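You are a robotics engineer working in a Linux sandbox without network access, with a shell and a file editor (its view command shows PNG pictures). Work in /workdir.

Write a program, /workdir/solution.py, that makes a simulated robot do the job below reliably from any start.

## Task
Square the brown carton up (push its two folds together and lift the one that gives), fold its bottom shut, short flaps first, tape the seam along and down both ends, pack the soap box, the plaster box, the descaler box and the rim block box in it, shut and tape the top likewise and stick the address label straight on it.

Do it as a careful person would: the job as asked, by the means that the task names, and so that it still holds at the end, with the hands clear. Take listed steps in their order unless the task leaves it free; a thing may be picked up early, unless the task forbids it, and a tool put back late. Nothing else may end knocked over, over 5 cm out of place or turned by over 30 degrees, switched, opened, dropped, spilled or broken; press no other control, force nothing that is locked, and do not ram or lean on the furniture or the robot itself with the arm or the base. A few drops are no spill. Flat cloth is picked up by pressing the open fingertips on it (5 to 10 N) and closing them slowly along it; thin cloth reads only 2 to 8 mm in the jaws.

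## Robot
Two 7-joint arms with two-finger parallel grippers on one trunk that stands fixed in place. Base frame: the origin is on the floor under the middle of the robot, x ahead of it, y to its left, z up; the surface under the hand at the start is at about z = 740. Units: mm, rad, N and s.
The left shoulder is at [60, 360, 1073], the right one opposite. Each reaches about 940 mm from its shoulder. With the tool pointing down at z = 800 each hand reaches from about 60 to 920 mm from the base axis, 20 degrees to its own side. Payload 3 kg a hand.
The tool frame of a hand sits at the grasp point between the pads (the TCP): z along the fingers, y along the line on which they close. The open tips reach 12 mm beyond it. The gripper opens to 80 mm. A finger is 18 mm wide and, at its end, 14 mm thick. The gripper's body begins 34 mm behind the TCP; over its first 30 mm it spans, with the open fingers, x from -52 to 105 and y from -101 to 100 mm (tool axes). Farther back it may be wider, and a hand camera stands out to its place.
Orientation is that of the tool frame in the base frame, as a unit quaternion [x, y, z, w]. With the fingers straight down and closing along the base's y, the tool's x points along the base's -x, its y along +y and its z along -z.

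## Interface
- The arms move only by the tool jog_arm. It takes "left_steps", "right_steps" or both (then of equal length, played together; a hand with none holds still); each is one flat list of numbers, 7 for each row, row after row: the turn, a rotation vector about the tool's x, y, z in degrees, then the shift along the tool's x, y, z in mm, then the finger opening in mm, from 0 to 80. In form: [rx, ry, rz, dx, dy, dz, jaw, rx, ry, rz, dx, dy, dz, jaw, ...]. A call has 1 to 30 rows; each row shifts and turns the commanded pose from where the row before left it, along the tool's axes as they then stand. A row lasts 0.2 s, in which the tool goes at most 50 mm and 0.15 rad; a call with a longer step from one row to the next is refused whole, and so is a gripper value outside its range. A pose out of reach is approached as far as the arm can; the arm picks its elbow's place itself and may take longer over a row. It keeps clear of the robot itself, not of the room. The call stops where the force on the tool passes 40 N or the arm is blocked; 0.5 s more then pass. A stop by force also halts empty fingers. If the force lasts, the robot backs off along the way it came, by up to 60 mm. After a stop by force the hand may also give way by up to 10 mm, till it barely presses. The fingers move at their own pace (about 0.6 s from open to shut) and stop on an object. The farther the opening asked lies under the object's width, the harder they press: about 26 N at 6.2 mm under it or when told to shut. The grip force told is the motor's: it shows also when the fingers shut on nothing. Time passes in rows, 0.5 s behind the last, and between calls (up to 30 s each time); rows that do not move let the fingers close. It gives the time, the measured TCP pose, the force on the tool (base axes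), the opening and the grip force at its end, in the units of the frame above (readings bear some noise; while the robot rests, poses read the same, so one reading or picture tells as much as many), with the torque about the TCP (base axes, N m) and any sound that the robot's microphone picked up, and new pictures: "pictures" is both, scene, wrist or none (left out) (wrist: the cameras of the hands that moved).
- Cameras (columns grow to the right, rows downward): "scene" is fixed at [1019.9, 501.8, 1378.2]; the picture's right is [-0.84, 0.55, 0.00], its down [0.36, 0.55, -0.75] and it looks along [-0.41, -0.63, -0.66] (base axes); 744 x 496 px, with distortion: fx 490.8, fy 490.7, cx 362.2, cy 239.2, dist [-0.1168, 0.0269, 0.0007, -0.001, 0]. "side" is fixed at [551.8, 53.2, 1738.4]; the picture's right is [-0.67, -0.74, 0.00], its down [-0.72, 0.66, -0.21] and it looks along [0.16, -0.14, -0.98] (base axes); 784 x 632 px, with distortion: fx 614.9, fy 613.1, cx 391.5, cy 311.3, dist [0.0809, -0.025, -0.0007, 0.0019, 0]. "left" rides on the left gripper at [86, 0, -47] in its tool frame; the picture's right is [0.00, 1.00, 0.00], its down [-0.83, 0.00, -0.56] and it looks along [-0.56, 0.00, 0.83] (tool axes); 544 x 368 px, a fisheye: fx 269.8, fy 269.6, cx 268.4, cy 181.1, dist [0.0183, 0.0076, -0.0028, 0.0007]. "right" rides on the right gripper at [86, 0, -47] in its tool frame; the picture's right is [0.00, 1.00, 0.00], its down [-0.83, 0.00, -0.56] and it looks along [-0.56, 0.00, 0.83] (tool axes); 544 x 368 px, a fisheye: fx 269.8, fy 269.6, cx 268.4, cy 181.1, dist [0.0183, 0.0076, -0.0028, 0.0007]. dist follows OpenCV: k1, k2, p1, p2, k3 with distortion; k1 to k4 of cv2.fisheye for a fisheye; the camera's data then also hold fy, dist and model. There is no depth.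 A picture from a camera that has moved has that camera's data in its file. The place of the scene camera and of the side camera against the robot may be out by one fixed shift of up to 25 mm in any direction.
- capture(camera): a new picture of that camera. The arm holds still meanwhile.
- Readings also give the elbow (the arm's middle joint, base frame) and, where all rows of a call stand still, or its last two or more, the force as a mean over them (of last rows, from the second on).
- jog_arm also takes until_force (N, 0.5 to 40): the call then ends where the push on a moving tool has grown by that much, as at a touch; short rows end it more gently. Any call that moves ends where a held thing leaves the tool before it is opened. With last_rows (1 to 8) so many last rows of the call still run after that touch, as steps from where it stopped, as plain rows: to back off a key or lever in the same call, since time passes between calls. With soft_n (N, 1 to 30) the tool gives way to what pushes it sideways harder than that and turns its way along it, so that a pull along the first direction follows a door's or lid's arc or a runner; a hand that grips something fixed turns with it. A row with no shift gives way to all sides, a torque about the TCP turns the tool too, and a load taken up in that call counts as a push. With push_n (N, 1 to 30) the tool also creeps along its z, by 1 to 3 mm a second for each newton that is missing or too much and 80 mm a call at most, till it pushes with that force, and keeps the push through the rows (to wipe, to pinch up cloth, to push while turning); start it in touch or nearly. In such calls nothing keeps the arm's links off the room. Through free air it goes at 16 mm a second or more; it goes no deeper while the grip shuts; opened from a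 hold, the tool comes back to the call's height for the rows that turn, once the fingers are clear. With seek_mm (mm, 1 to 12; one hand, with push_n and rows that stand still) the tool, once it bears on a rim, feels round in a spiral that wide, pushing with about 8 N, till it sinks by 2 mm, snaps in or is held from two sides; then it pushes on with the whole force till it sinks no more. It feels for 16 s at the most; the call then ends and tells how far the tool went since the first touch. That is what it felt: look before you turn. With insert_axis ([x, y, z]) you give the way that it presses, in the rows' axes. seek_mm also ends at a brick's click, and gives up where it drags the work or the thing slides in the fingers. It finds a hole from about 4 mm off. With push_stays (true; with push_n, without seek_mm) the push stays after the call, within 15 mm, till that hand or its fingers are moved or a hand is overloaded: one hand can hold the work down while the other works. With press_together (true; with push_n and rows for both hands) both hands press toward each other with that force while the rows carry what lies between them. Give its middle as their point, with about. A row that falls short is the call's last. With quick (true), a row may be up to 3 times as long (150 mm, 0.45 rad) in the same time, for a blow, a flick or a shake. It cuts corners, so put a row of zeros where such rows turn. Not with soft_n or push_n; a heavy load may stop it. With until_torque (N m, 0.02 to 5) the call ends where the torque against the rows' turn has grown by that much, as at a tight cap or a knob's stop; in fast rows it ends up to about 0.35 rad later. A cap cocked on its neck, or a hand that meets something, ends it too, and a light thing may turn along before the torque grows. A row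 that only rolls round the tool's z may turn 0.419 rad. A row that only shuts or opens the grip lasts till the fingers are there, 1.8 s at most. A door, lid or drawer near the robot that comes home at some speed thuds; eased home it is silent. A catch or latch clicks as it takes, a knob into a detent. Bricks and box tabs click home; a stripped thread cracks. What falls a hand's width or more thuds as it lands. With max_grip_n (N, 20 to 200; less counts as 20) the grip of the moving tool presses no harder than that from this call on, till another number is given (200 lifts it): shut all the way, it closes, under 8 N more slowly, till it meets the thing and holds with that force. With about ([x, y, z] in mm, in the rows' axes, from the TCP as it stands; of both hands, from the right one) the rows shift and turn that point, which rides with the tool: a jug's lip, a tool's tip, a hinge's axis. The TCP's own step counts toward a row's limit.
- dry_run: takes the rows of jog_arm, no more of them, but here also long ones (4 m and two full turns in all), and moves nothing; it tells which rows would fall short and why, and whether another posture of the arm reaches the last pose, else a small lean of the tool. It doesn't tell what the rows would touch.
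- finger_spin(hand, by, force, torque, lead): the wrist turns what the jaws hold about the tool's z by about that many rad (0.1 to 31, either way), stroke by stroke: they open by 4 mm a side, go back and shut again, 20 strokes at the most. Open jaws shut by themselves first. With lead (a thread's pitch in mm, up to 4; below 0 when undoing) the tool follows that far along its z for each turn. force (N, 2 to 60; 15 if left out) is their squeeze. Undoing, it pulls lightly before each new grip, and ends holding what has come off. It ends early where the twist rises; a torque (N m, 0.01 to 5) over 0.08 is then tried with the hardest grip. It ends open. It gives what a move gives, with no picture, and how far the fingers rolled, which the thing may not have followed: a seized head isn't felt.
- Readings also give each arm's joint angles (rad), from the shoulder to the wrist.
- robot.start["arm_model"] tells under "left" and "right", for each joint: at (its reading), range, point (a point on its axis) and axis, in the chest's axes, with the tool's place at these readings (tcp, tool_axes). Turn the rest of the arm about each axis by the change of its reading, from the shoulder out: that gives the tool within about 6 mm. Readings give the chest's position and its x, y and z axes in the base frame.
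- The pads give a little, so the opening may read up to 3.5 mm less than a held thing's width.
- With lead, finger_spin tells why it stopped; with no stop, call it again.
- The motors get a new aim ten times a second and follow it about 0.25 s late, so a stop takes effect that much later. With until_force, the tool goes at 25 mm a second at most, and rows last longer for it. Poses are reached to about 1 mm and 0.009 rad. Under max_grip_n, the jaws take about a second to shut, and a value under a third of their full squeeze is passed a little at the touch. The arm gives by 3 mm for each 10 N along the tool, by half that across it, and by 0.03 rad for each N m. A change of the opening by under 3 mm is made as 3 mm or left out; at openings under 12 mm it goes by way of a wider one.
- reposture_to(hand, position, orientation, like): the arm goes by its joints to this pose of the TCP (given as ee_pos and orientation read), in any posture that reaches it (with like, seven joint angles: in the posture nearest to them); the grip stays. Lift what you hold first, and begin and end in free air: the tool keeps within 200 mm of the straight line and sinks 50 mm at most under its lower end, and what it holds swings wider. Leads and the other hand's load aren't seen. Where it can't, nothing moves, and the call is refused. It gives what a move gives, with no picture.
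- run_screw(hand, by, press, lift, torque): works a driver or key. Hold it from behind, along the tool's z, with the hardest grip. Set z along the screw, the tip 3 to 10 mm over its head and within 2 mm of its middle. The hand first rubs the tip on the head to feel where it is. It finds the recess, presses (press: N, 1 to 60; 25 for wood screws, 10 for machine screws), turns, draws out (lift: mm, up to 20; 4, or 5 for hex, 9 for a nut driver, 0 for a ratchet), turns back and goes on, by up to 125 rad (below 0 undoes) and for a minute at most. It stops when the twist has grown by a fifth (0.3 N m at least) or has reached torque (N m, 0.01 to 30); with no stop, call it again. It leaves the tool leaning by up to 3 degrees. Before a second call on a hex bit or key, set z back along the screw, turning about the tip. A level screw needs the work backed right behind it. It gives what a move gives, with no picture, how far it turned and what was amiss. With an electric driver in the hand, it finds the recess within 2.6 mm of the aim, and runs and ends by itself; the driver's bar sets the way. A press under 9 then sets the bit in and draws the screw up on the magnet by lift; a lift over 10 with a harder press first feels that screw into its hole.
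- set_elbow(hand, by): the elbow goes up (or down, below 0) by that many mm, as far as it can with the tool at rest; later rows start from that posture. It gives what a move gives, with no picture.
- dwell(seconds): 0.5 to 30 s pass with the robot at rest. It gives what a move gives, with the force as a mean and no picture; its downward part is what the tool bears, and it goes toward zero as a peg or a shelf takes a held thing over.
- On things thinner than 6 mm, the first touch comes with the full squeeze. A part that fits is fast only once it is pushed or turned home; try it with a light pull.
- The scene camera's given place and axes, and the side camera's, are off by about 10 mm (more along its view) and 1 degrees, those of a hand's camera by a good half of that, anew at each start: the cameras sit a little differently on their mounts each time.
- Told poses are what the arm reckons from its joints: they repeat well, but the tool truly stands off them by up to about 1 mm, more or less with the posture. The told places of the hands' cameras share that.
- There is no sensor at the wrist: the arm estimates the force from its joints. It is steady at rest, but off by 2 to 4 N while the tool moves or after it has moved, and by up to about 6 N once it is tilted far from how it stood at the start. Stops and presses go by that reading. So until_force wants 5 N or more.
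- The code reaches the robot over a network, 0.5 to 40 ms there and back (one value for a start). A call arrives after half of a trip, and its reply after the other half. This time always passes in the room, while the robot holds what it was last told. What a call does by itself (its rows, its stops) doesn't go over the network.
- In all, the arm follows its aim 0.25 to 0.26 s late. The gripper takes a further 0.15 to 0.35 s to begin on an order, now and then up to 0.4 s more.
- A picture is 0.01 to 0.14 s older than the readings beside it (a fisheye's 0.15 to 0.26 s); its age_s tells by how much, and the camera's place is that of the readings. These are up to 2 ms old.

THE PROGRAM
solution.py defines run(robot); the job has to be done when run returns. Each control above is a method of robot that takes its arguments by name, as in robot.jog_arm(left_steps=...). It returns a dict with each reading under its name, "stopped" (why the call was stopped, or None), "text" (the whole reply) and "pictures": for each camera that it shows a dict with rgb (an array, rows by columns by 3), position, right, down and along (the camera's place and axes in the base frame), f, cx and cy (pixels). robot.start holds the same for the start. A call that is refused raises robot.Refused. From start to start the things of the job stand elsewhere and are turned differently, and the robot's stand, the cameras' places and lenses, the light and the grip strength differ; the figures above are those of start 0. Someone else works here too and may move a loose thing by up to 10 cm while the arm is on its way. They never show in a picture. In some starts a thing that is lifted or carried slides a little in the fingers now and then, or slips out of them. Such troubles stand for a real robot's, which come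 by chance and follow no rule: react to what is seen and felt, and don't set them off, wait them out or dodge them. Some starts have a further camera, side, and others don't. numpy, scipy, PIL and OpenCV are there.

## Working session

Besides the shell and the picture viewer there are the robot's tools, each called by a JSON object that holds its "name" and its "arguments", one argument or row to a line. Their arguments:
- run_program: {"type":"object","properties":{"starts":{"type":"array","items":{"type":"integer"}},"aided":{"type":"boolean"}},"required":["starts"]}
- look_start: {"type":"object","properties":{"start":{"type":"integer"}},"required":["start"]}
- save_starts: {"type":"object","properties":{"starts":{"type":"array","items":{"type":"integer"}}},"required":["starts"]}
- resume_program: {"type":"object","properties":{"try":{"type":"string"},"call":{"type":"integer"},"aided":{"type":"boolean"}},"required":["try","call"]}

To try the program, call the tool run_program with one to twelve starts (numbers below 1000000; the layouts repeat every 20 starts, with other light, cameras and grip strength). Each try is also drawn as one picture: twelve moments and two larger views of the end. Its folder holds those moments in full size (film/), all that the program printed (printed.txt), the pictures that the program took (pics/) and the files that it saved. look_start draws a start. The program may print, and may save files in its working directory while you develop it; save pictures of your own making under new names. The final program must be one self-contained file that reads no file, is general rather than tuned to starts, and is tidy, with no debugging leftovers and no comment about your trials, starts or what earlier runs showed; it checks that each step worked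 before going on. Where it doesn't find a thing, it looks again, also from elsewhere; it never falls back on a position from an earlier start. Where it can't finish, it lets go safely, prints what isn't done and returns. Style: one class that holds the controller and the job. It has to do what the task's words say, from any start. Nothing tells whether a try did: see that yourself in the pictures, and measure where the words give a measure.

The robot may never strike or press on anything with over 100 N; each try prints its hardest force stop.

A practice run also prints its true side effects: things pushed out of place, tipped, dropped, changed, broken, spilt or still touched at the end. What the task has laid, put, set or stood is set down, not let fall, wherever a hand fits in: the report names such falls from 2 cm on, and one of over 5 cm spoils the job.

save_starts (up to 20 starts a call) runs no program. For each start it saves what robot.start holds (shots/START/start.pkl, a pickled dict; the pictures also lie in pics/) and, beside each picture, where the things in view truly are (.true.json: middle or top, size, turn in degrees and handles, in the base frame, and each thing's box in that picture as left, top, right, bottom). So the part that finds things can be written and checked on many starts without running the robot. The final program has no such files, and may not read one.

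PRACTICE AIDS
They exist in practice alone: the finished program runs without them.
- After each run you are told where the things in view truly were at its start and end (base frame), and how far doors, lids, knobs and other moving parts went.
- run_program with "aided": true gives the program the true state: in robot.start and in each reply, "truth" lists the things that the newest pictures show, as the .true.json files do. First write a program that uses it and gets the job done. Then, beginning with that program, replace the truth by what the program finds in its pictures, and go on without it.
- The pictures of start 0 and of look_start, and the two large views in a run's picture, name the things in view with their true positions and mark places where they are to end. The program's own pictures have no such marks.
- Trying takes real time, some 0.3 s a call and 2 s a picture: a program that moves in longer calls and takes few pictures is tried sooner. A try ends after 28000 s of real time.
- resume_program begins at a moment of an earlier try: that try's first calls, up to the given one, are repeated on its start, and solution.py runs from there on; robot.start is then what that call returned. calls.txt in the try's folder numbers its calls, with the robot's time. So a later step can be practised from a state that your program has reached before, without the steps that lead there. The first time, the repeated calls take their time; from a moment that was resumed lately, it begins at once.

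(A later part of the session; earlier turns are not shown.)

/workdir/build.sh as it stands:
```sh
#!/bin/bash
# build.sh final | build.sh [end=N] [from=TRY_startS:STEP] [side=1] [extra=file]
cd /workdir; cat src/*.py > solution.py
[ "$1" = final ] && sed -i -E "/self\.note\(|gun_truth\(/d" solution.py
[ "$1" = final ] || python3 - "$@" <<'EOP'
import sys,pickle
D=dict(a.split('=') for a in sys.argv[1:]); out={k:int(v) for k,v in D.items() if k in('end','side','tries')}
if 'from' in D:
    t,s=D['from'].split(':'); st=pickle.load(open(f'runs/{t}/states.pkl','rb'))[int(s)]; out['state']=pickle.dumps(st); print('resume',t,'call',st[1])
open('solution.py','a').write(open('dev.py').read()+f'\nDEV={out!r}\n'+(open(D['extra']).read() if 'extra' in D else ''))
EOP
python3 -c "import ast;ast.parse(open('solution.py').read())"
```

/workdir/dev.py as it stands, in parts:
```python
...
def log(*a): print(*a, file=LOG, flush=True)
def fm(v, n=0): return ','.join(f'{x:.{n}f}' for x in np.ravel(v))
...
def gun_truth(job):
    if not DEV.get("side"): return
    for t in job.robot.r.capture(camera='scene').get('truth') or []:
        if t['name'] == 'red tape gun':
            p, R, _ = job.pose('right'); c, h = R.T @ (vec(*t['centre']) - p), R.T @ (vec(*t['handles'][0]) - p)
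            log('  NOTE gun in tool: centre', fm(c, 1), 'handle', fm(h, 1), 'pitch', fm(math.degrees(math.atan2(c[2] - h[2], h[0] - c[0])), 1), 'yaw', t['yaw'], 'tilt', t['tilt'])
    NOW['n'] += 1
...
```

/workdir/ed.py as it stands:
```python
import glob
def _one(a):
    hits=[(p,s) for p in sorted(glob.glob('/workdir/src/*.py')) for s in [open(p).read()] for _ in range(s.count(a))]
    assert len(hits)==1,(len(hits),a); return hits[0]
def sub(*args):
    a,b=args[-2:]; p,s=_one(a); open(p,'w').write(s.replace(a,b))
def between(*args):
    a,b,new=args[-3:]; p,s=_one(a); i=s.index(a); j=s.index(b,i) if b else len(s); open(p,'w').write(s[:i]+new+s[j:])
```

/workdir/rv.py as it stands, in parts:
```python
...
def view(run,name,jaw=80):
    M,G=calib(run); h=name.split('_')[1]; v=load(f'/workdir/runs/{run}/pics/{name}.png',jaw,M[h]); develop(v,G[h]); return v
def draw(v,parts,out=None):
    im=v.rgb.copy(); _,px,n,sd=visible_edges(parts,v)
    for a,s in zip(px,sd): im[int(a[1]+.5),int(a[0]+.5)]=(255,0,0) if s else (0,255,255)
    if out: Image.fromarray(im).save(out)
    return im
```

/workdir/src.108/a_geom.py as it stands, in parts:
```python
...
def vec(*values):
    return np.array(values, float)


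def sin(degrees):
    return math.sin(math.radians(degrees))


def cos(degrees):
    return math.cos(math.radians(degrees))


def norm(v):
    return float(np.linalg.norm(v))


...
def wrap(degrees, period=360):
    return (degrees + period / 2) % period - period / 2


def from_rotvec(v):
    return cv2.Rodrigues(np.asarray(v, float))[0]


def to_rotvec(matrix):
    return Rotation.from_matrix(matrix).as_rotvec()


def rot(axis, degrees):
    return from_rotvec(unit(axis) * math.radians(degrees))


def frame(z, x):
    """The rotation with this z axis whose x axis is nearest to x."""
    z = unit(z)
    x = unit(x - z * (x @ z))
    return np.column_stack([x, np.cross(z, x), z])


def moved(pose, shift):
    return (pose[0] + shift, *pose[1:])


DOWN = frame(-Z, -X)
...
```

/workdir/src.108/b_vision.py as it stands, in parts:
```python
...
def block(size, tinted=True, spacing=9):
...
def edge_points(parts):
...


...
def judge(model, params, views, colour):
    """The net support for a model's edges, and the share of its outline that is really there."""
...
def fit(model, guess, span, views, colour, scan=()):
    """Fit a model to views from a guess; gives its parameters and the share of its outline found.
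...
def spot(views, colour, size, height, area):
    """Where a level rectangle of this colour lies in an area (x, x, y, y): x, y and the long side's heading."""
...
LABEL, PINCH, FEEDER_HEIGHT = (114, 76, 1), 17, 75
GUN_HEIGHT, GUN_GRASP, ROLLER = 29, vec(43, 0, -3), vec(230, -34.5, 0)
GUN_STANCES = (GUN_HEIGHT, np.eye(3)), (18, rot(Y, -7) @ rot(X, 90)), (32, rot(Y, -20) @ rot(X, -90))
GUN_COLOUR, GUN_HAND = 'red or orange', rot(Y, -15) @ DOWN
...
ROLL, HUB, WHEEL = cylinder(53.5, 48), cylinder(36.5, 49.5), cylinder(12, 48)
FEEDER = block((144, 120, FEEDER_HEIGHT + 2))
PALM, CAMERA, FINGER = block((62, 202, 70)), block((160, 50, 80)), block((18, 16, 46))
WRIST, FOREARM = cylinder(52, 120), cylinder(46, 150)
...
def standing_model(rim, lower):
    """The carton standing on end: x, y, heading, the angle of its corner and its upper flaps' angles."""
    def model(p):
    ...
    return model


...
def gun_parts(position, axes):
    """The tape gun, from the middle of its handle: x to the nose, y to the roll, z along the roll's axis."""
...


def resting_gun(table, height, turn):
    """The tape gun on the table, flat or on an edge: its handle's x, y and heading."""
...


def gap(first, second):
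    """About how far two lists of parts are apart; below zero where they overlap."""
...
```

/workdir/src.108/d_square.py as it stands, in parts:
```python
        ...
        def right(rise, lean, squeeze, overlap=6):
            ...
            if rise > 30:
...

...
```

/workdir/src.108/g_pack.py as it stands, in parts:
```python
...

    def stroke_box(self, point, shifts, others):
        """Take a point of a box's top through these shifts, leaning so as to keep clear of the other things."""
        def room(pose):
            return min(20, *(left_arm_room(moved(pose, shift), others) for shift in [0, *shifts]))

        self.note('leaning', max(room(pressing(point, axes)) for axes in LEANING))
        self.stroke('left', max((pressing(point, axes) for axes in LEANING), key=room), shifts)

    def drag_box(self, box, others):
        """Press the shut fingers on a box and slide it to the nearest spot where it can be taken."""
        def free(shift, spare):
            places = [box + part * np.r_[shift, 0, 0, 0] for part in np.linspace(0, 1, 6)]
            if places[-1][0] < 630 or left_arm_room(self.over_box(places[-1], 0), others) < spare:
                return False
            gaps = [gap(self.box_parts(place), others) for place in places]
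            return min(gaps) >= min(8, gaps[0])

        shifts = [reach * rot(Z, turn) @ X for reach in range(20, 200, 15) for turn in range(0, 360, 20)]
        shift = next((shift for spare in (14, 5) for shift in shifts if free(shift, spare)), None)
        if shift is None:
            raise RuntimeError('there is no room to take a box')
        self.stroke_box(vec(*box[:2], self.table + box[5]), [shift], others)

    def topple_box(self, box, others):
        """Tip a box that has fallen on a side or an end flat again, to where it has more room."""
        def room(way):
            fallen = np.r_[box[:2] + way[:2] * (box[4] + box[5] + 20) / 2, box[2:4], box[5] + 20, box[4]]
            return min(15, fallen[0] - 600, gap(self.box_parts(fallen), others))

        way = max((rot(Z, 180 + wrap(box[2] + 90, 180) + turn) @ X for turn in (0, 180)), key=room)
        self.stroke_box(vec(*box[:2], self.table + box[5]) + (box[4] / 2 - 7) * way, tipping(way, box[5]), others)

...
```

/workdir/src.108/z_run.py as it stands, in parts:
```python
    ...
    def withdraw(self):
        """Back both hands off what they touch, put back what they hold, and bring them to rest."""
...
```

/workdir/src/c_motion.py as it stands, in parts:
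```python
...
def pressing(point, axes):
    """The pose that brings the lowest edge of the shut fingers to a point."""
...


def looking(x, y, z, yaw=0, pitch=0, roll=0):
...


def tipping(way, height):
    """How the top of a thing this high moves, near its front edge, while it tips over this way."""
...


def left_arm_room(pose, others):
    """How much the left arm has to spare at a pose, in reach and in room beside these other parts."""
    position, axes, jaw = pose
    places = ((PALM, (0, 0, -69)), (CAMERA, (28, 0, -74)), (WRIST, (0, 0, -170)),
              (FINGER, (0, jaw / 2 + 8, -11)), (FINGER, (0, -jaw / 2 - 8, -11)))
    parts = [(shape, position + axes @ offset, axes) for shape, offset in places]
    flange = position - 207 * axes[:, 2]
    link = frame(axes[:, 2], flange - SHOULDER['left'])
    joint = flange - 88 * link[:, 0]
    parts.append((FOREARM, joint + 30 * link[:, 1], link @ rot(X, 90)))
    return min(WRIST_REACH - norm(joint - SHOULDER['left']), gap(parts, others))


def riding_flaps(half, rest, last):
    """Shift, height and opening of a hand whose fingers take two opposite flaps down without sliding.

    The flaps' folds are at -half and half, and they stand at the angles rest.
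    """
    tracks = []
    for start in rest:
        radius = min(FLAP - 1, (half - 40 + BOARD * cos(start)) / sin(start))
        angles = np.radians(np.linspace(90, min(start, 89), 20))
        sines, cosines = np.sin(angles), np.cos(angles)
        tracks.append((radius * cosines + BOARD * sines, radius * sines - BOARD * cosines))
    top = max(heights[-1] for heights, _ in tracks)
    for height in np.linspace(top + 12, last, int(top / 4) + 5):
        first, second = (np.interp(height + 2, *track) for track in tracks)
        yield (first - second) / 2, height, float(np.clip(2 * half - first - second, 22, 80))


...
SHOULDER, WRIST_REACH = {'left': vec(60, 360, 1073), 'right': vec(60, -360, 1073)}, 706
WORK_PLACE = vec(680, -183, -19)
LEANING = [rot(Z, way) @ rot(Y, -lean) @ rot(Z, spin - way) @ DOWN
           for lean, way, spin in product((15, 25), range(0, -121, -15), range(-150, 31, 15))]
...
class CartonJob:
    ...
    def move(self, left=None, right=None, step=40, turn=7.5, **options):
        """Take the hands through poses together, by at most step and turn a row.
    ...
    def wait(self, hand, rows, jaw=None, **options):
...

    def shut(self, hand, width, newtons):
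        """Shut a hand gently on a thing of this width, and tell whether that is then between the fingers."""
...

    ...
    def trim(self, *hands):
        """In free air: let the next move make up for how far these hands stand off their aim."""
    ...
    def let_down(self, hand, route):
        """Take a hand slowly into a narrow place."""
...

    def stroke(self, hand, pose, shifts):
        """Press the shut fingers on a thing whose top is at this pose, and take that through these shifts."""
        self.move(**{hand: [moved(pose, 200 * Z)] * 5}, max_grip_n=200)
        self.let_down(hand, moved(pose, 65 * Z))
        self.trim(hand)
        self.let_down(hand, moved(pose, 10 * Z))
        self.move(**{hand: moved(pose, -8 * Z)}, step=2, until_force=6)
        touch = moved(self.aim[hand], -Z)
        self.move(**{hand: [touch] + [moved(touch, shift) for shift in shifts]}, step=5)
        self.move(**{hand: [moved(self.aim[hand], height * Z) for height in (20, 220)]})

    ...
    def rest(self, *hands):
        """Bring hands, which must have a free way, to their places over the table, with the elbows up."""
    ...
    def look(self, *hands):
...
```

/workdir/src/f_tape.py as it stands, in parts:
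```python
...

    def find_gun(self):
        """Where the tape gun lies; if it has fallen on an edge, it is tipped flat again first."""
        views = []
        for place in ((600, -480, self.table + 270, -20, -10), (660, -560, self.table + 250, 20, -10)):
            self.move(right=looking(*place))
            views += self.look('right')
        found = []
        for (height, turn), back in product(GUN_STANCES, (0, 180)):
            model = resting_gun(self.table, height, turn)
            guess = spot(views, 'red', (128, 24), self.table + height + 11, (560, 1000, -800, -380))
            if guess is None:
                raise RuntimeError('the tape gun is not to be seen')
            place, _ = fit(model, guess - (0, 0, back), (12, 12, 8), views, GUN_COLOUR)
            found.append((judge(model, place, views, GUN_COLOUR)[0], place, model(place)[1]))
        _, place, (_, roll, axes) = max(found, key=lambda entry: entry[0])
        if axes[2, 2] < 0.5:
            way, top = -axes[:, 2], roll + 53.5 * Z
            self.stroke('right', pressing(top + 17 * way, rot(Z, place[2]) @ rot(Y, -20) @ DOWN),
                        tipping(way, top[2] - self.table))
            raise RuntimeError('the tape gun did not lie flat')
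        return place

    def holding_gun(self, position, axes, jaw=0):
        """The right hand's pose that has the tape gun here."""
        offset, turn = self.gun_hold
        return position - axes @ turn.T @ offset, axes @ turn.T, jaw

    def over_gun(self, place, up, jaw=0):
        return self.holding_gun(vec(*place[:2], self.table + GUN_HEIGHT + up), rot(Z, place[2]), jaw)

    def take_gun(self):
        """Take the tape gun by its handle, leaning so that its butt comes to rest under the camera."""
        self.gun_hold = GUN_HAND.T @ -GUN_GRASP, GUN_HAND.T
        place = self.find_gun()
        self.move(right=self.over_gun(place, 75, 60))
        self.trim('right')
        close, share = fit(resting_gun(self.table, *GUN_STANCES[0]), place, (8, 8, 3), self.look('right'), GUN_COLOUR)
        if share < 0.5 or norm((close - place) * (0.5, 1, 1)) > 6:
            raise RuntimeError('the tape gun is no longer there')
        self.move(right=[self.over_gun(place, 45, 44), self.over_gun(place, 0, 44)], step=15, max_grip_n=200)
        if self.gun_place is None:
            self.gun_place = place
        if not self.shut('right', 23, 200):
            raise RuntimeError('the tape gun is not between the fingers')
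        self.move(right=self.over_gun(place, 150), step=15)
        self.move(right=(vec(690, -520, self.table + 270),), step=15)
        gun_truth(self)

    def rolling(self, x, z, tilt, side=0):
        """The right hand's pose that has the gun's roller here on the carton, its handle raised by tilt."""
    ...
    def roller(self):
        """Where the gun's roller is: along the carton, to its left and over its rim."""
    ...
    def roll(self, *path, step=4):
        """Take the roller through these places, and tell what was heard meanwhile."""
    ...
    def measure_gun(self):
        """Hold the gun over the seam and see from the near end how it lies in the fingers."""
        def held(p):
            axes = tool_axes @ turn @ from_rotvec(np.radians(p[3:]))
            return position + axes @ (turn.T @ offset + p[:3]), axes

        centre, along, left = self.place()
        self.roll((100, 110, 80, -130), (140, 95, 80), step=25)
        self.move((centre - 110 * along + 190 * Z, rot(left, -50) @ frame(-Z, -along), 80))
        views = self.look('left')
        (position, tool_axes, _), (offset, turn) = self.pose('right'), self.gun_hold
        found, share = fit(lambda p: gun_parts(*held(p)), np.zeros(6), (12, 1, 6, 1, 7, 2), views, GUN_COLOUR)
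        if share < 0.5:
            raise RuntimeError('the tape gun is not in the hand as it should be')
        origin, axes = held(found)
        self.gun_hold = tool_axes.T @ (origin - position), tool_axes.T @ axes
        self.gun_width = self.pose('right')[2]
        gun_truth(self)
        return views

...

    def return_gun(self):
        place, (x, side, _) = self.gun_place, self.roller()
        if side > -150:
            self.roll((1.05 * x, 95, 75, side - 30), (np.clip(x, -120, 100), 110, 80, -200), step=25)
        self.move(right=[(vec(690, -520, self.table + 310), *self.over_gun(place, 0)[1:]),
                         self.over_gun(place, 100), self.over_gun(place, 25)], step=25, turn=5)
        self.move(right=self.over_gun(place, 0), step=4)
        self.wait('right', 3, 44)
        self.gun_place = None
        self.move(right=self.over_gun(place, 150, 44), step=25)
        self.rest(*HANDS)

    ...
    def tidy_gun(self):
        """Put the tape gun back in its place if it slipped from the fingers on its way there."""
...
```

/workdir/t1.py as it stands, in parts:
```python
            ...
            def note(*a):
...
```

```bash
cd /workdir; rm -rf src.120; cp -r src src.120; cat > /tmp/e2.py <<'EOF'
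import sys; sys.path.insert(0,'/workdir')
from ed import sub, between
import glob
between('def left_arm_room(pose, others):','def riding_flaps','''def leanings(leans, ways, spins):
    """Hands that point down, leaning by these angles toward these headings and spun about the vertical."""
    return [rot(Z, way) @ rot(Y, -lean) @ rot(Z, spin - way) @ DOWN for lean, way, spin in product(leans, ways, spins)]


def arm_room(hand, pose, others):
    """How much an arm has to spare at a pose, in reach and in room beside these other parts."""
    position, axes, jaw = pose
    places = ((PALM, (0, 0, -69)), (CAMERA, (28, 0, -74)), (WRIST, (0, 0, -170)),
              (FINGER, (0, jaw / 2 + 8, -11)), (FINGER, (0, -jaw / 2 - 8, -11)))
    parts = [(shape, position + axes @ offset, axes) for shape, offset in places]
    flange = position - 207 * axes[:, 2]
    link = frame(axes[:, 2], flange - SHOULDER[hand])
    joint = flange - 88 * link[:, 0]
    parts.append((FOREARM, joint + 30 * link[:, 1], link @ rot(X, 90)))
    return min(WRIST_REACH - norm(joint - SHOULDER[hand]), gap(parts, others))


''')
between('LEANING = [rot(Z, way)','HOME = ','''LEANING = {'left': leanings((15, 25), range(0, -121, -15), range(-150, 31, 15)),
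           'right': leanings((15, 30, 42), (0, -25, 25, -50, 50), (0, -45, 45, -90, 90, -135, 135))}
''')
between('    def stroke(self, hand, pose, shifts):',"        self.move(**{hand: [moved(pose, 200 * Z)] * 5}",'''    def stroke(self, hand, point, shifts, others):
        """Press the shut fingers on a point of a thing's top and take that through these shifts.

        The hand leans so as to keep clear of the other parts.
        """
        def room(pose):
            return min(20, *(arm_room(hand, moved(pose, shift), others) for shift in [0, *shifts]))

        pose = max((pressing(point, axes) for axes in LEANING[hand]), key=room)
        self.note('leaning', room(pose), pose[1][:, 2], pose[1][:, 0])
''')
between('    def stroke_box(self, point, shifts, others):','    def drag_box','')
sub("self.stroke_box(vec(*box[:2], self.table + box[5]), [shift], others)","self.stroke('left', vec(*box[:2], self.table + box[5]), [shift], others)")
sub("""        self.stroke_box(vec(*box[:2], self.table + box[5]) + (box[4] / 2 - 7) * way, tipping(way, box[5]), others)""",
"""        edge = vec(*box[:2], self.table + box[5]) + (box[4] / 2 - 7) * way
        self.stroke('left', edge, tipping(way, box[5]), others)""")
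p='src/g_pack.py'; s=open(p).read().replace("left_arm_room(","arm_room('left', "); open(p,'w').write(s)
sub("GUN_STANCES = (GUN_HEIGHT, np.eye(3)), (18, rot(Y, -7) @ rot(X, 90)), (32, rot(Y, -20) @ rot(X, -90))",
"""GUN_STANCES = ((GUN_HEIGHT, np.eye(3)), (GUN_HEIGHT, rot(X, 180)),
               (18, rot(Y, -7) @ rot(X, 90)), (32, rot(Y, -20) @ rot(X, -90)))""")
sub("FEEDER = block((144, 120, FEEDER_HEIGHT + 2))","FEEDER, TABLE = block((144, 120, FEEDER_HEIGHT + 2)), block((2000, 2000, 40), spacing=500)")
between('    def find_gun(self):','    def holding_gun','''    def find_gun(self):
        """The place and the parts of the tape gun, whichever way up it lies; if need be it is looked for further."""
        views = []
        for places in (((600, -480, 270, -20, -10), (660, -560, 250, 20, -10)),
                       ((720, -440, 360, 30, -15), (620, -660, 280, -45, -10))):
            for x, y, height, yaw, pitch in places:
                self.move(right=looking(x, y, self.table + height, yaw, pitch))
                views += self.look('right')
            found = []
            for (height, turn), back in product(GUN_STANCES, (0, 180)):
                model = resting_gun(self.table, height, turn)
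                guess = spot(views, 'red', (128, 24), self.table + height + 11, (520, 1080, -940, -140))
                if guess is not None:
                    place, _ = fit(model, guess - (0, 0, back), (12, 12, 8), views, GUN_COLOUR)
                    found.append((*judge(model, place, views, GUN_COLOUR), place, model(place)))
            _, share, place, parts = max(found, key=lambda entry: entry[0], default=(0, 0, None, None))
            self.note('gun', np.array([entry[:2] for entry in found]) * (1, 100), *([place, parts[0][2][2]] if found else []))
            if share > 0.5:
                return place, parts
        raise RuntimeError('the tape gun is not to be seen')

    def relay_gun(self, pinch, way):
        """Lift the gun by its butt until it hangs, turn its top the right way, and lay it down from its nose."""
        self.move(right=moved(pinch, 200 * Z))
        self.let_down('right', moved(pinch, 45 * Z))
        self.trim('right')
        self.let_down('right', pinch)
        if not self.shut('right', 23, 200):
            raise RuntimeError('the butt of the tape gun is not between the fingers')
        top, heading = vec(770, -470, self.table + 335), 60
        turns = [math.degrees(math.atan2(-pinch[1][1, 0], -pinch[1][0, 0])), heading - 180 * (way @ pinch[1][:, 0] > 0)]
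        self.move(right=[(pinch[0] + 60 * Z,), (vec(*(3 * pinch[0] + top)[:2] / 4, self.table + 230),)]
                  + [(top, rot(Z, yaw) @ DOWN) for yaw in np.linspace(*turns, 4)], step=15, turn=5)
        if self.move(right=(top - 90 * Z,), step=3, until_force=6):
            raise RuntimeError('the tape gun does not hang from the fingers')
        top, back = self.pose('right')[0], rot(Z, heading) @ -X
        length = top[2] - self.table
        self.note('hanging', length)
        self.move(right=[(top + (45 + length * sin(angle)) * back + (length * (cos(angle) - 1) + GUN_HEIGHT * sin(angle)) * Z,)
                         for angle in range(0, 91, 10)], step=10)
        self.wait('right', 3, 60)
        self.move(right=moved(self.aim['right'], 200 * Z))

    def ready_gun(self):
        """The place of the tape gun; one that has fallen is first tipped flat, drawn nearer or turned as it needs."""
        around = standing_model(self.rim, self.lower_flaps)(self.carton) + [(TABLE, (self.table - 20) * Z, np.eye(3))]
        for _ in range(5):
            place, parts = self.find_gun()
            (_, handle, axes), (_, roll, _) = parts[:2]
            if axes[2, 2] > 0.5 and abs(wrap(place[2])) < 100 and arm_room('right', self.over_gun(place, 0), around) > 5:
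                return place
            pinches = ((handle - 52 * axes[:, 0], rot(Z, yaw) @ rot(X, side) @ rot(Y, lean) @ DOWN, 60)
                       for side, lean in product((0, -15, 15), (0, -15, 15, -30, 30))
                       for yaw in sorted(wrap(place[2] + vec(0, 180)), key=abs) if -160 < yaw < 140)
            if abs(axes[2, 2]) < 0.5:
                way, top = -axes[:, 2], roll + 53.5 * Z
                self.stroke('right', top + 17 * way, tipping(way, top[2] - self.table), around)
            elif pinch := next((pose for pose in pinches if arm_room('right', pose, around + parts) > 5), None):
                self.relay_gun(pinch, axes[2, 2] * axes[:, 0])
            else:
                shifts = [vec(-20, min(-480 - roll[1], 0), 0), vec(720, -600, roll[2]) - roll]
                self.stroke('right', roll + vec(-15, 0, 24), shifts, around)
            self.rest('right')
        raise RuntimeError('the tape gun does not come to lie ready')

''')
sub("""        place = self.find_gun()
        self.move(right=self.over_gun(place, 75, 60))""","""        place = self.ready_gun()
        self.move(right=self.over_gun(place, 75, 60))""")
sub("""        self.move(right=self.over_gun(place, 150), step=15)
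        self.move(right=(vec(690, -520, self.table + 270),), step=15)
        gun_truth(self)
""","""        self.move(right=self.over_gun(place, 50), step=15)
        gun_truth(self)

    def raising_gun(self):
        \"\"\"Poses that turn the gun from lying to pointing down, low over the free end of the table.\"\"\"
        _, along, left = self.place()
        flat, start = rot(Z, self.gun_place[2]), self.gun_place[:2]
        twist = to_rotvec(flat.T @ frame(-left, cos(80) * along - sin(80) * Z))
        poses = []
        for part in np.linspace(0, 1, 6):
            axes = flat @ from_rotvec(part * twist)
            height = self.table + 50 - edge_points(gun_parts(0 * Z, axes))[:, 2].min()
            poses.append(self.holding_gun(vec(*start + part * ((680, -585) - start), height), axes))
        return poses
""")
sub("""        self.roll((100, 110, 80, -130), (140, 95, 80), step=25)
""","""        self.move(right=self.raising_gun(), step=25, turn=5)
        self.roll((100, 110, 80, -130), (140, 95, 80), step=25)
""")
between("    def return_gun(self):","        self.move(right=self.over_gun(place, 0), step=4)",'''    def return_gun(self):
        place, (x, side, _) = self.gun_place, self.roller()
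        if side > -150:
            self.roll((1.05 * x, 95, 75, side - 30), (np.clip(x, -120, 100), 110, 80, -200), step=25)
        if self.aim['right'][1][2, 2] > -0.5:
            self.move(right=self.raising_gun()[::-1], step=25, turn=5)
        self.move(right=[self.over_gun(place, 50), self.over_gun(place, 25)], step=25, turn=5)
''')
EOF
python3 /tmp/e2.py; grep -n "stroke_box\|left_arm" src/*.py; cat > x8.py <<'EOF'
def gun_true(job):
    for cam in ('scene','right'):
        for t in job.robot.r.capture(camera=cam).get('truth') or []:
            if t['name']=='red tape gun': log('   TRUE GUN',fm(t['centre']),'yaw',t['yaw'],'tilt',t.get('tilt'),'handle',fm(t['handles'][0]))
        NOW['n']+=1
def after(job):
    for k in DROPS:
        log('== DROP',k)
        try:
            job.take_gun()
            route=job.raising_gun()+[job.rolling(100,110,80,-130),job.rolling(140,95,80)]
            i=int(k); a,b=route[i],route[min(i+1,len(route)-1)]
            last=(a[0]+(k-i)*(b[0]-a[0]),a[1],0)
            job.move(right=route[:i+1]+[last],step=25,turn=5)
            job.wait('right',8,80); log('   heard',job.heard[-3:])
            job.withdraw(); gun_true(job)
        except Exception as e:
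            log('FAILED',traceback.format_exc()[-600:] if not isinstance(e,RuntimeError) else e)
            try: job.withdraw()
            except RuntimeError as e: log('FAILED2',e)
            gun_true(job)
    try: job.tidy_gun()
    except RuntimeError as e: log('FAILED',e)
    gun_true(job)
DROPS=[2,3,4,5,5.3,5.6,6]
EOF
./build.sh from=120_start300:4 end=4 extra=x8.py
```

```text
resume 120_start300 call 86
```

```bash
cd /workdir; cat > /tmp/e3.py <<'EOF'
import sys; sys.path.insert(0,'/workdir')
from ed import sub, between
between('    def relay_gun(self, pinch, way):','    def ready_gun','''    def relay_gun(self, pinch, facing):
        """Lift the gun by its butt until it hangs with its top facing this way, turn it and lay it down properly."""
        top, heading = vec(770, -470, self.table + 335), 60
        back, (x, y, _) = rot(Z, heading) @ -X, -pinch[1][:, 0]
        yaws = np.linspace(math.degrees(math.atan2(y, x)), heading - 180 * (facing @ pinch[1][:, 0] > 0), 4)
        self.move(right=moved(pinch, 200 * Z))
        self.let_down('right', moved(pinch, 45 * Z))
        self.trim('right')
        self.let_down('right', pinch)
        try:
            if not self.shut('right', 23, 200):
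                raise RuntimeError('the butt of the tape gun is not between the fingers')
            self.move(right=[(pinch[0] + 60 * Z,), (vec(*(3 * pinch[0] + top)[:2] / 4, self.table + 230),)]
                      + [(top, rot(Z, yaw) @ DOWN) for yaw in yaws], step=15, turn=5)
            self.move(right=(top - 60 * Z,), step=3, until_force=6)
            length = self.pose('right')[0][2] - self.table
            self.note('hanging', length)
            self.move(right=[(vec(*top[:2], self.table + length * cos(angle) + GUN_HEIGHT * sin(angle))
                              + (45 + length * sin(angle)) * back,) for angle in range(0, 91, 10)], step=10)
        finally:
            self.wait('right', 3, 60)
        self.move(right=moved(self.aim['right'], 200 * Z))

''')
EOF
python3 /tmp/e3.py; ./build.sh from=120_start300:4 end=4 extra=x8.py
```

```text
resume 120_start300 call 86
```

{"name": "resume_program", "arguments": {
  "try": "120_start300",
  "call": 86,
  "aided": true
}}

```text
start 300: the program crashed; ended at 373 s after 117 calls; force stops 0; side effects: none; picture: runs/121_start300/film.png
truly, at the start (base frame, mm): brown carton middle [680.0, -180.0, 742.0], turned -81.0 degrees; soap box middle [728.0, 57.0, 755.0], turned -89.0 degrees; brown carton inside top [636.0, -187.0, 828.0], turned -81.0 degrees; plaster box middle [777.0, 214.0, 753.0], turned -114.0 degrees; descaler box middle [619.0, 26.0, 757.0], turned -101.0 degrees; rim block box middle [644.0, 204.0, 756.0], turned -86.0 degrees; address label middle [892.0, 103.0, 815.0], turned -102.0 degrees; brown carton back bottom flap middle [614.0, -363.0, 752.0], turned to 0.0 degrees (shut 90.0, open 0.0); brown carton back wall middle [707.0, -348.0, 752.0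], turned to 178.0 degrees (shut 90.0, open 0.0); brown carton front bottom flap middle [588.0, -195.0, 742.0], turned to 0.0 degrees (shut 90.0, open 0.0); brown carton left bottom flap middle [586.0, -160.0, 749.0], turned to 0.0 degrees (shut 90.0, open 0.0); brown carton left wall middle [675.0, -146.0, 749.0], turned to 2.0 degrees (shut 90.0, open 0.0); brown carton back top flap middle [800.0, -333.0, 752.0], turned to 0.0 degrees (shut 90.0, open 0.0); brown carton front top flap middle [773.0, -166.0, 742.0], turned to 0.0 degrees (shut 90.0, open 0.0); brown carton left top flap middle [763.0, -131.0, 749.0], turned to 0.0 degrees (shut 90.0, open 0.0); red tape gun middle [784.0, -586.0, 769.0], turned 10.0 degrees
truly, at the end (base frame, mm): brown carton middle [717.0, -104.0, 876.0], turned 158.0 degrees; soap box middle [728.0, 57.0, 755.0], turned -89.0 degrees; brown carton inside top [684.0, -184.0, 921.0], turned 158.0 degrees; plaster box middle [777.0, 214.0, 753.0], turned -114.0 degrees; descaler box middle [663.0, 74.0, 757.0], turned -101.0 degrees; rim block box middle [644.0, 204.0, 756.0], turned -86.0 degrees; address label middle [892.0, 103.0, 815.0], turned -102.0 degrees; brown carton front bottom flap middle [707.0, -128.0, 961.0], turned to 37.9 degrees (shut 90.0, open 0.0); brown carton right bottom flap middle [608.0, -154.0, 924.0], turned to 88.7 degrees (shut 90.0, open 0.0); brown carton right wall middle [569.0, -137.0, 876.0], turned to 87.7 degrees (shut 90.0, open 0.0); brown carton back wall middle [645.0, -262.0, 876.0], turned to 92.3 degrees (shut 90.0, open 0.0); brown carton back bottom flap middle [657.0, -234.0, 958.0], turned to 43.6 degrees (shut 90.0, open 0.0); brown carton right top flap middle [570.0, -137.0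, 787.0], turned to 1.3 degrees (shut 90.0, open 0.0); brown carton front top flap middle [717.0, -104.0, 783.0], turned to 0.7 degrees (shut 90.0, open 0.0); brown carton back top flap middle [646.0, -261.0, 783.0], turned to 1.3 degrees (shut 90.0, open 0.0); brown carton left bottom flap middle [755.0, -211.0, 924.0], turned to 88.6 degrees (shut 90.0, open 0.0)
truly, parts that move: brown carton back bottom flap turns from 90 (shut) to 0 (open) degrees: 0 at the start, -0.9 to 88.3 on the way, 43.6 at the end; brown carton back wall turns from 90 (shut) to 0 (open) degrees: 178 at the start, 53.4 to 178 on the way, 92.3 at the end; brown carton front bottom flap turns from 90 (shut) to 0 (open) degrees: 0 at the start, -0.1 to 86.2 on the way, 37.9 at the end; brown carton left bottom flap turns from 90 (shut) to 0 (open) degrees: 0 at the start, 0 to 127.4 on the way, 88.6 at the end; brown carton left wall turns from 90 (shut) to 0 (open) degrees: 2 at the start, 2 to 126.6 on the way, 87.7 at the end; brown carton back top flap turns from 90 (shut) to 0 (open) degrees: 0 at the start, -1.3 to 1.4 on the way, 1.3 at the end; brown carton front top flap turns from 90 (shut) to 0 (open) degrees: 0 at the start, 0 to 1.4 on the way, 0.7 at the end; brown carton left top flap turns from 90 (shut) to 0 (open) degrees: 0 at the start, 0 to 0 on the way, 0 at the end
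Traceback (most recent call last):
  File "solution.py", line 1752, in run
    if 'after' in globals(): after(job)
                             ~~~~~^^^^^
  File "solution.py", line 1777, in after
    try: job.tidy_gun()
         ~~~~~~~~~~~~^^
  File "solution.py", line 1319, in tidy_gun
    self.take_gun()
    ~~~~~~~~~~~~~^^
  File "solution.py", line 1085, in take_gun
    place = self.ready_gun()
  File "solution.py", line 1056, in ready_gun
    place, parts = self.find_gun()
                   ~~~~~~~~~~~~~^^
  File "solution.py", line 1024, in find_gun
    self.note('gun', np.array([entry[:2] for entry in found]) * (1, 100), *([place, parts[0][2][2]] if found else []))
                     ~~~~~~~~~~~~~~~~~~~~~~~~~~~~~~~~~~~~~~~~~^~~~~~~~~~
ValueError: operands could not be broadcast together with shapes (0,) (2,)
```

```bash
cd /workdir; cat > gl.sh <<'EOF'
#!/bin/bash
grep -E "${2:-==|NOTE|TRUE|FAILED|heard|STOP| ! }" runs/$1/log.txt | sed 's/ TR .*//' | cut -c1-230
EOF
chmod +x gl.sh; ./gl.sh 121_start300 | head -40; ls runs/121_start300/pics | tail -20
```

```text
== DROP 2
  NOTE gun 284.5,80.8,-21.5,31.8,-47.3,27.8,-28.6,31.0,-57.0,26.5,-88.0,18.1,-106.1,18.9,-108.4,17.5 701.8,-619.4,10.0 0.0,0.0,1.0
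   heard []
== DROP 3
  NOTE gun -2.0,33.1,268.2,75.9,-4.9,33.6,-32.0,27.8,-72.0,21.0,-27.6,31.2,-98.9,15.7,-68.6,19.1 638.6,-599.0,-14.9 0.0,0.0,1.0
[117] 243s take_gun:1096 STOP:stopped in row 4 (right hand): the held thing left the tool; the commanded pose is now the measured one |r 680,-610,816 F-2,0,-1 w0 q-0.6,0.7,0.2,1.9,-0.3,0.3,0.1
FAILED stopped in row 4 (right hand): the held thing left the tool; the commanded pose is now the measured one
== DROP 4
  NOTE gun 3.8,34.2,275.4,76.6,-6.4,35.1,-37.0,28.0,-69.4,20.7,-44.9,21.6,-94.6,16.4,-71.6,18.9 636.6,-597.5,-15.8 0.0,0.0,1.0
[136] 275s after:1769 STOP:stopped in row 27 (right hand): the held thing left the tool; the commanded pose is now the measured one |r 710,-604,970 F-0,-1,-2 w0 q-0.9,0.9,0.6,1.2,0.5,1.5,0.5
FAILED stopped in row 27 (right hand): the held thing left the tool; the commanded pose is now the measured one
== DROP 5
  NOTE gun -107.9,19.6,244.3,73.7,-104.4,20.0,-29.1,28.8,-181.7,10.4,-3.5,31.2,-185.0,11.7,-46.7,23.6 678.5,-543.6,-52.6 0.0,0.0,1.0
FAILED the tape gun is no longer there
== DROP 5.3
  NOTE gun -105.3,20.1,251.8,74.1,-102.4,20.2,-29.1,29.2,-187.1,9.9,-9.5,28.0,-188.1,10.9,-46.9,23.8 678.6,-543.5,-52.5 0.0,0.0,1.0
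[170] 335s after:1770 |r 701,-511,1062 F-2,-1,-1 w80 q-1.2,0.6,0.8,1.7,0.9,1.2,0.9 ! heard: thud
   heard ['heard: thud']
== DROP 5.6
FAILED cent call last):
== DROP 6
FAILED cent call last):
216_right.json
216_right.png
218_right.json
218_right.png
224_scene.json
224_scene.png
225_right.json
225_right.png
227_right.json
227_right.png
229_right.json
229_right.png
235_scene.json
235_scene.png
236_right.json
236_right.png
238_right.json
238_right.png
240_right.json
240_right.png
```

View /workdir/runs/121_start300/film.png

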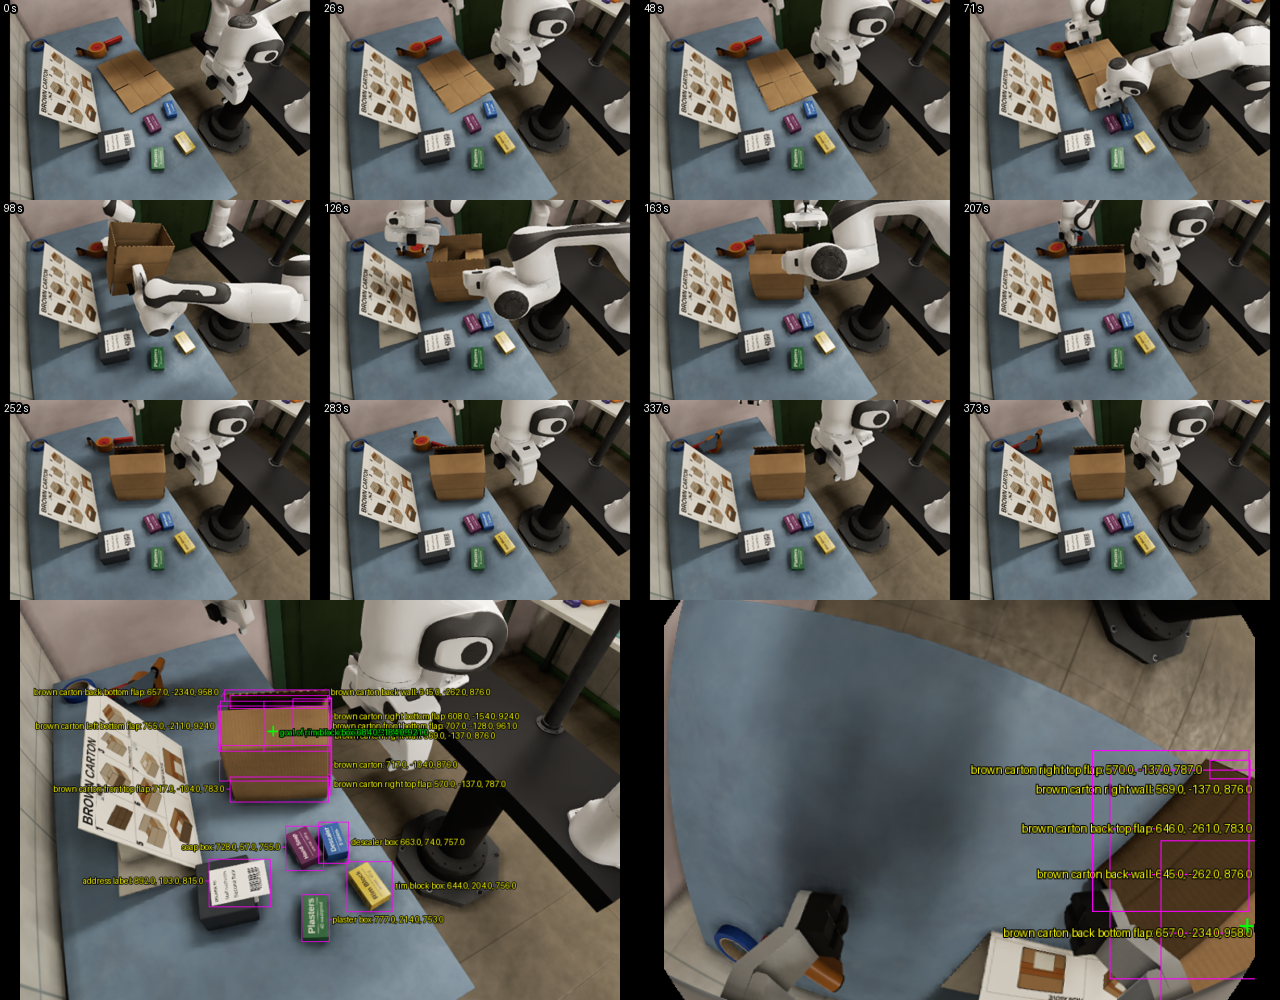

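```bash
cd /workdir; ls runs/121_start300/pics | tr '\n' ' ' | cut -c1-900; python3 - <<'EOF'
from PIL import Image
import glob
P='runs/121_start300/pics/'
fs=sorted(glob.glob(P+'*right.png'))
sc=sorted(glob.glob(P+'*scene.png'))
a=Image.open(fs[0]).resize((816,552)); b=Image.open(sc[-1]).crop((40,40,280,200)).resize((816,544),Image.LANCZOS)
c=Image.open(fs[-1]).resize((816,552)); d=Image.open(fs[-3]).resize((816,552))
m=Image.new('RGB',(1632,1104)); [m.paste(i,p) for i,p in zip((a,b,c,d),((0,0),(816,0),(0,552),(816,552)))]; m.save('v/a.png')
EOF
```

```text
116_right.json 116_right.png 118_right.json 118_right.png 120_right.json 120_right.png 135_scene.json 135_scene.png 136_right.json 136_right.png 138_right.json 138_right.png 140_right.json 140_right.png 142_right.json 142_right.png 155_scene.json 155_scene.png 156_right.json 156_right.png 158_right.json 158_right.png 160_right.json 160_right.png 162_right.json 162_right.png 176_scene.json 176_scene.png 177_right.json 177_right.png 179_right.json 179_right.png 181_right.json 181_right.png 183_right.json 183_right.png 190_scene.json 190_scene.png 191_right.json 191_right.png 193_right.json 193_right.png 195_right.json 195_right.png 197_right.json 197_right.png 213_scene.json 213_scene.png 214_right.json 214_right.png 216_right.json 216_right.png 218_right.json 218_right.png 224_scene.json 224_scene.png 225_right.json 225_right.png 227_right.json 227_right.png 229_right.json 229_right.png 2
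```

View /workdir/v/a.png

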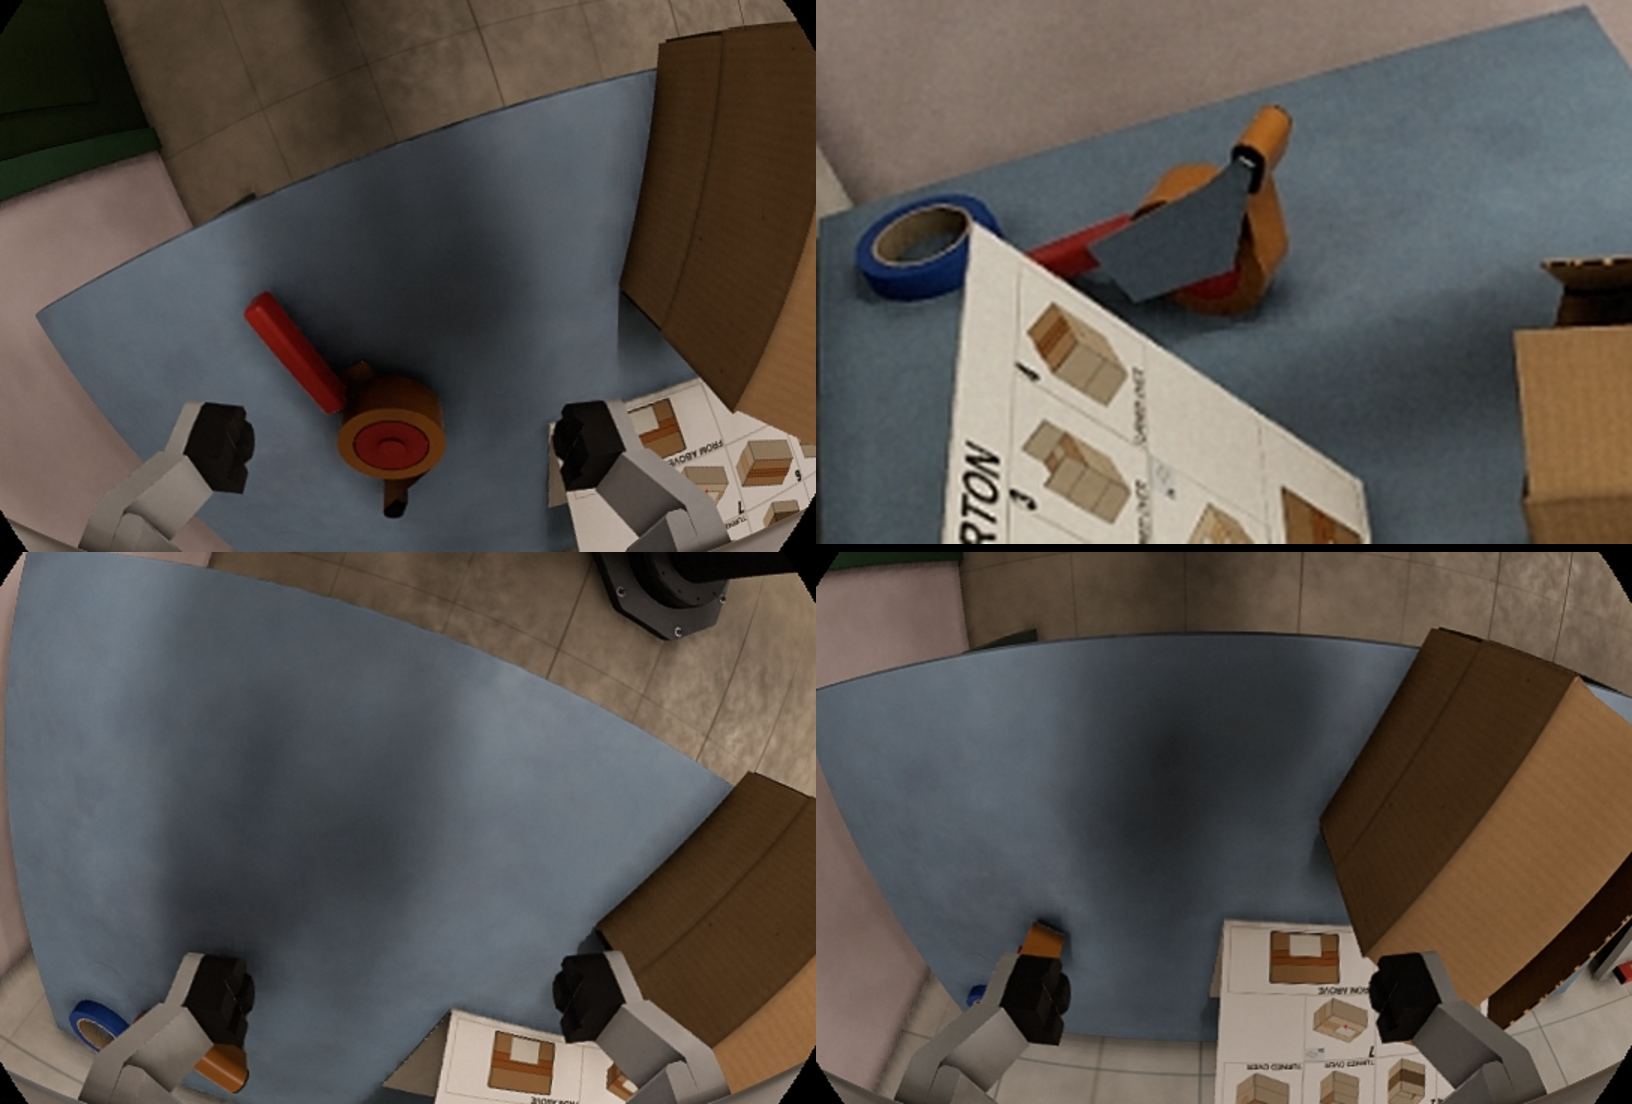

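```bash
cd /workdir; cat rv.py; ls runs/108_start306/pics | grep png | tr '\n' ' ' | cut -c1-1500; cat runs/108_start306/printed.txt; cat seqp.py
```

```text
# views from the saved pictures of a run
from k1 import *
import json,glob,os
from PIL import Image
CAM=np.column_stack([(0,1,0),unit(V(-0.83,0,-0.56)),unit(V(-0.56,0,0.83))])
def load(f,jaw=80,mount=np.zeros(6)):
    d=json.load(open(f[:-4]+'.json')); d['rgb']=np.array(Image.open(f).convert('RGB'))
    u,_,vt=np.linalg.svd(np.column_stack([d['right'],d['down'],d['along']])); R=u@vt@CAM.T
    return make_view(d,(vec(*d['position'])-R@V(86,0,-47),R,jaw),mount)
def calib(run):
    p=f'/workdir/runs/{run}/calib.pkl'
    if not os.path.exists(p):
        M,G={},{}
        for h in HANDS:
            fs=[f for f in sorted(glob.glob(f'/workdir/runs/{run}/pics/*_{h}.png')) if not os.path.basename(f).startswith('000')][:6]
            vs=[load(f) for f in fs]; M[h],n=find_mount(vs); G[h]=table_colour(vs,740)
        pickle.dump((M,G),open(p,'wb'))
    return pickle.load(open(p,'rb'))
def view(run,name,jaw=80):
    M,G=calib(run); h=name.split('_')[1]; v=load(f'/workdir/runs/{run}/pics/{name}.png',jaw,M[h]); develop(v,G[h]); return v
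def draw(v,parts,out=None):
    im=v.rgb.copy(); _,px,n,sd=visible_edges(parts,v)
    for a,s in zip(px,sd): im[int(a[1]+.5),int(a[0]+.5)]=(255,0,0) if s else (0,255,255)
    if out: Image.fromarray(im).save(out)
    return im
000_left.png 000_right.png 000_scene.png 000_side.png 003_left.png 003_right.png 006_left.png 006_right.png 008_left.png 008_right.png 011_left.png 011_right.png 014_left.png 014_right.png 016_left.png 016_right.png 020_right.png 022_right.png 028_left.png 028_right.png 037_right.png 039_right.png 043_left.png 043_right.png 052_left.png 052_right.png 070_left.png 070_right.png 073_left.png 073_right.png 078_left.png 078_right.png 082_left.png 082_right.png 086_left.png 086_right.png 098_left.png 098_right.png 111_left.png 111_right.png 124_left.png 124_right.png 128_right.png 130_right.png 132_right.png 144_left.png 146_left.png 152_left.png 202_left.png 205_right.png 224_left.png 224_right.png 228_left.png 230_left.png 236_left.png 243_right.png 252_left.png 252_right.png 258_left.png 258_right.png 262_left.png 264_left.png 269_left.png 277_right.png 285_left.png 285_right.png 288_left.png 291_left.png 301_left.png 303_left.png 308_left.png 315_right.png 324_left.png 324_right.png 327_left.png 329_left.png 335_left.png 342_right.png 349_left.png 349_right.png 358_left.png 358_right.png 370_left.png 370_right.png 373_left.png 373_right.png 375_left.png 375_right.png 379_left.png 379_right.png 382_left.png 382_right.png 386_left.png 386_right.png 395_left.png 395_right.png 406_left.png 406_right.png 409_right.png 411_right.png 413_right.png 427_left.png 427_right.png 430_right.png 432_right.png 439_left.png 439_right.png 442_right.png 444_right.png 452_left.png 452_right.png 4
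Trouble: stopped in row 25 (right hand): the held thing left the tool; the commanded pose is now the measured one
Trouble: a pose was out of reach
Trouble: a pose was out of reach
Trouble: a pose was out of reach
Trouble: a pose was out of reach
Trouble: a pose was out of reach
Not done: tape the top, put the tape gun back, peel the label, stick the label on
import sys,glob,json,os
# list the pictures of a run with camera positions (to find steps in a final run)
r=sys.argv[1]; lo,hi=int(sys.argv[2]),int(sys.argv[3])
for f in sorted(glob.glob(f'/workdir/runs/{r}/pics/*.json')):
    n=int(os.path.basename(f)[:3])
    if lo<=n<=hi:
        d=json.load(open(f)); print(os.path.basename(f)[:5]+':%d,%d,%d'%tuple(d['position']),end=' ')
```

```bash
cd /workdir; cat > k7.py <<'EOF'
from rv import *
import sys
def find(views,table=740):
    found=[]
    for (height, turn), back in product(GUN_STANCES, (0, 180)):
        model = resting_gun(table, height, turn)
        guess = spot(views, 'red', (128, 24), table + height + 11, (520, 1080, -940, -140))
        if guess is not None:
            place, _ = fit(model, guess - (0, 0, back), (12, 12, 8), views, GUN_COLOUR)
            found.append((*judge(model, place, views, GUN_COLOUR), place, model(place)))
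            print(height,back,np.round(found[-1][:2],2),place)
    return max(found,key=lambda e:e[0])
if __name__=='__main__':
    vs=[view(sys.argv[1],n+'_right') for n in sys.argv[2:]]
    b=find(vs)
    Image.fromarray(np.hstack([cv2.resize(draw(v,b[3]),None,fx=1.5,fy=1.5,interpolation=0) for v in vs[-2:]])).save('v/a.png')
EOF
python3 k7.py 108_start306 430 432
```

```text
29 0 [-154.56    0.14] [ 888.09 -534.84  165.72]
29 180 [-111.4     0.12] [ 888.43 -534.26  -13.7 ]
29 0 [59.38  0.48] [ 902.16 -537.11  162.91]
29 180 [-67.4   0.2] [ 887.1  -535.24  -15.12]
18 0 [-103.86    0.14] [ 918.79 -538.65  168.8 ]
18 180 [-109.68    0.16] [ 908.38 -532.66  -16.45]
32 0 [-112.32    0.11] [ 865.84 -525.37  168.33]
32 180 [-92.47   0.1 ] [ 892.89 -540.59  -17.5 ]
```

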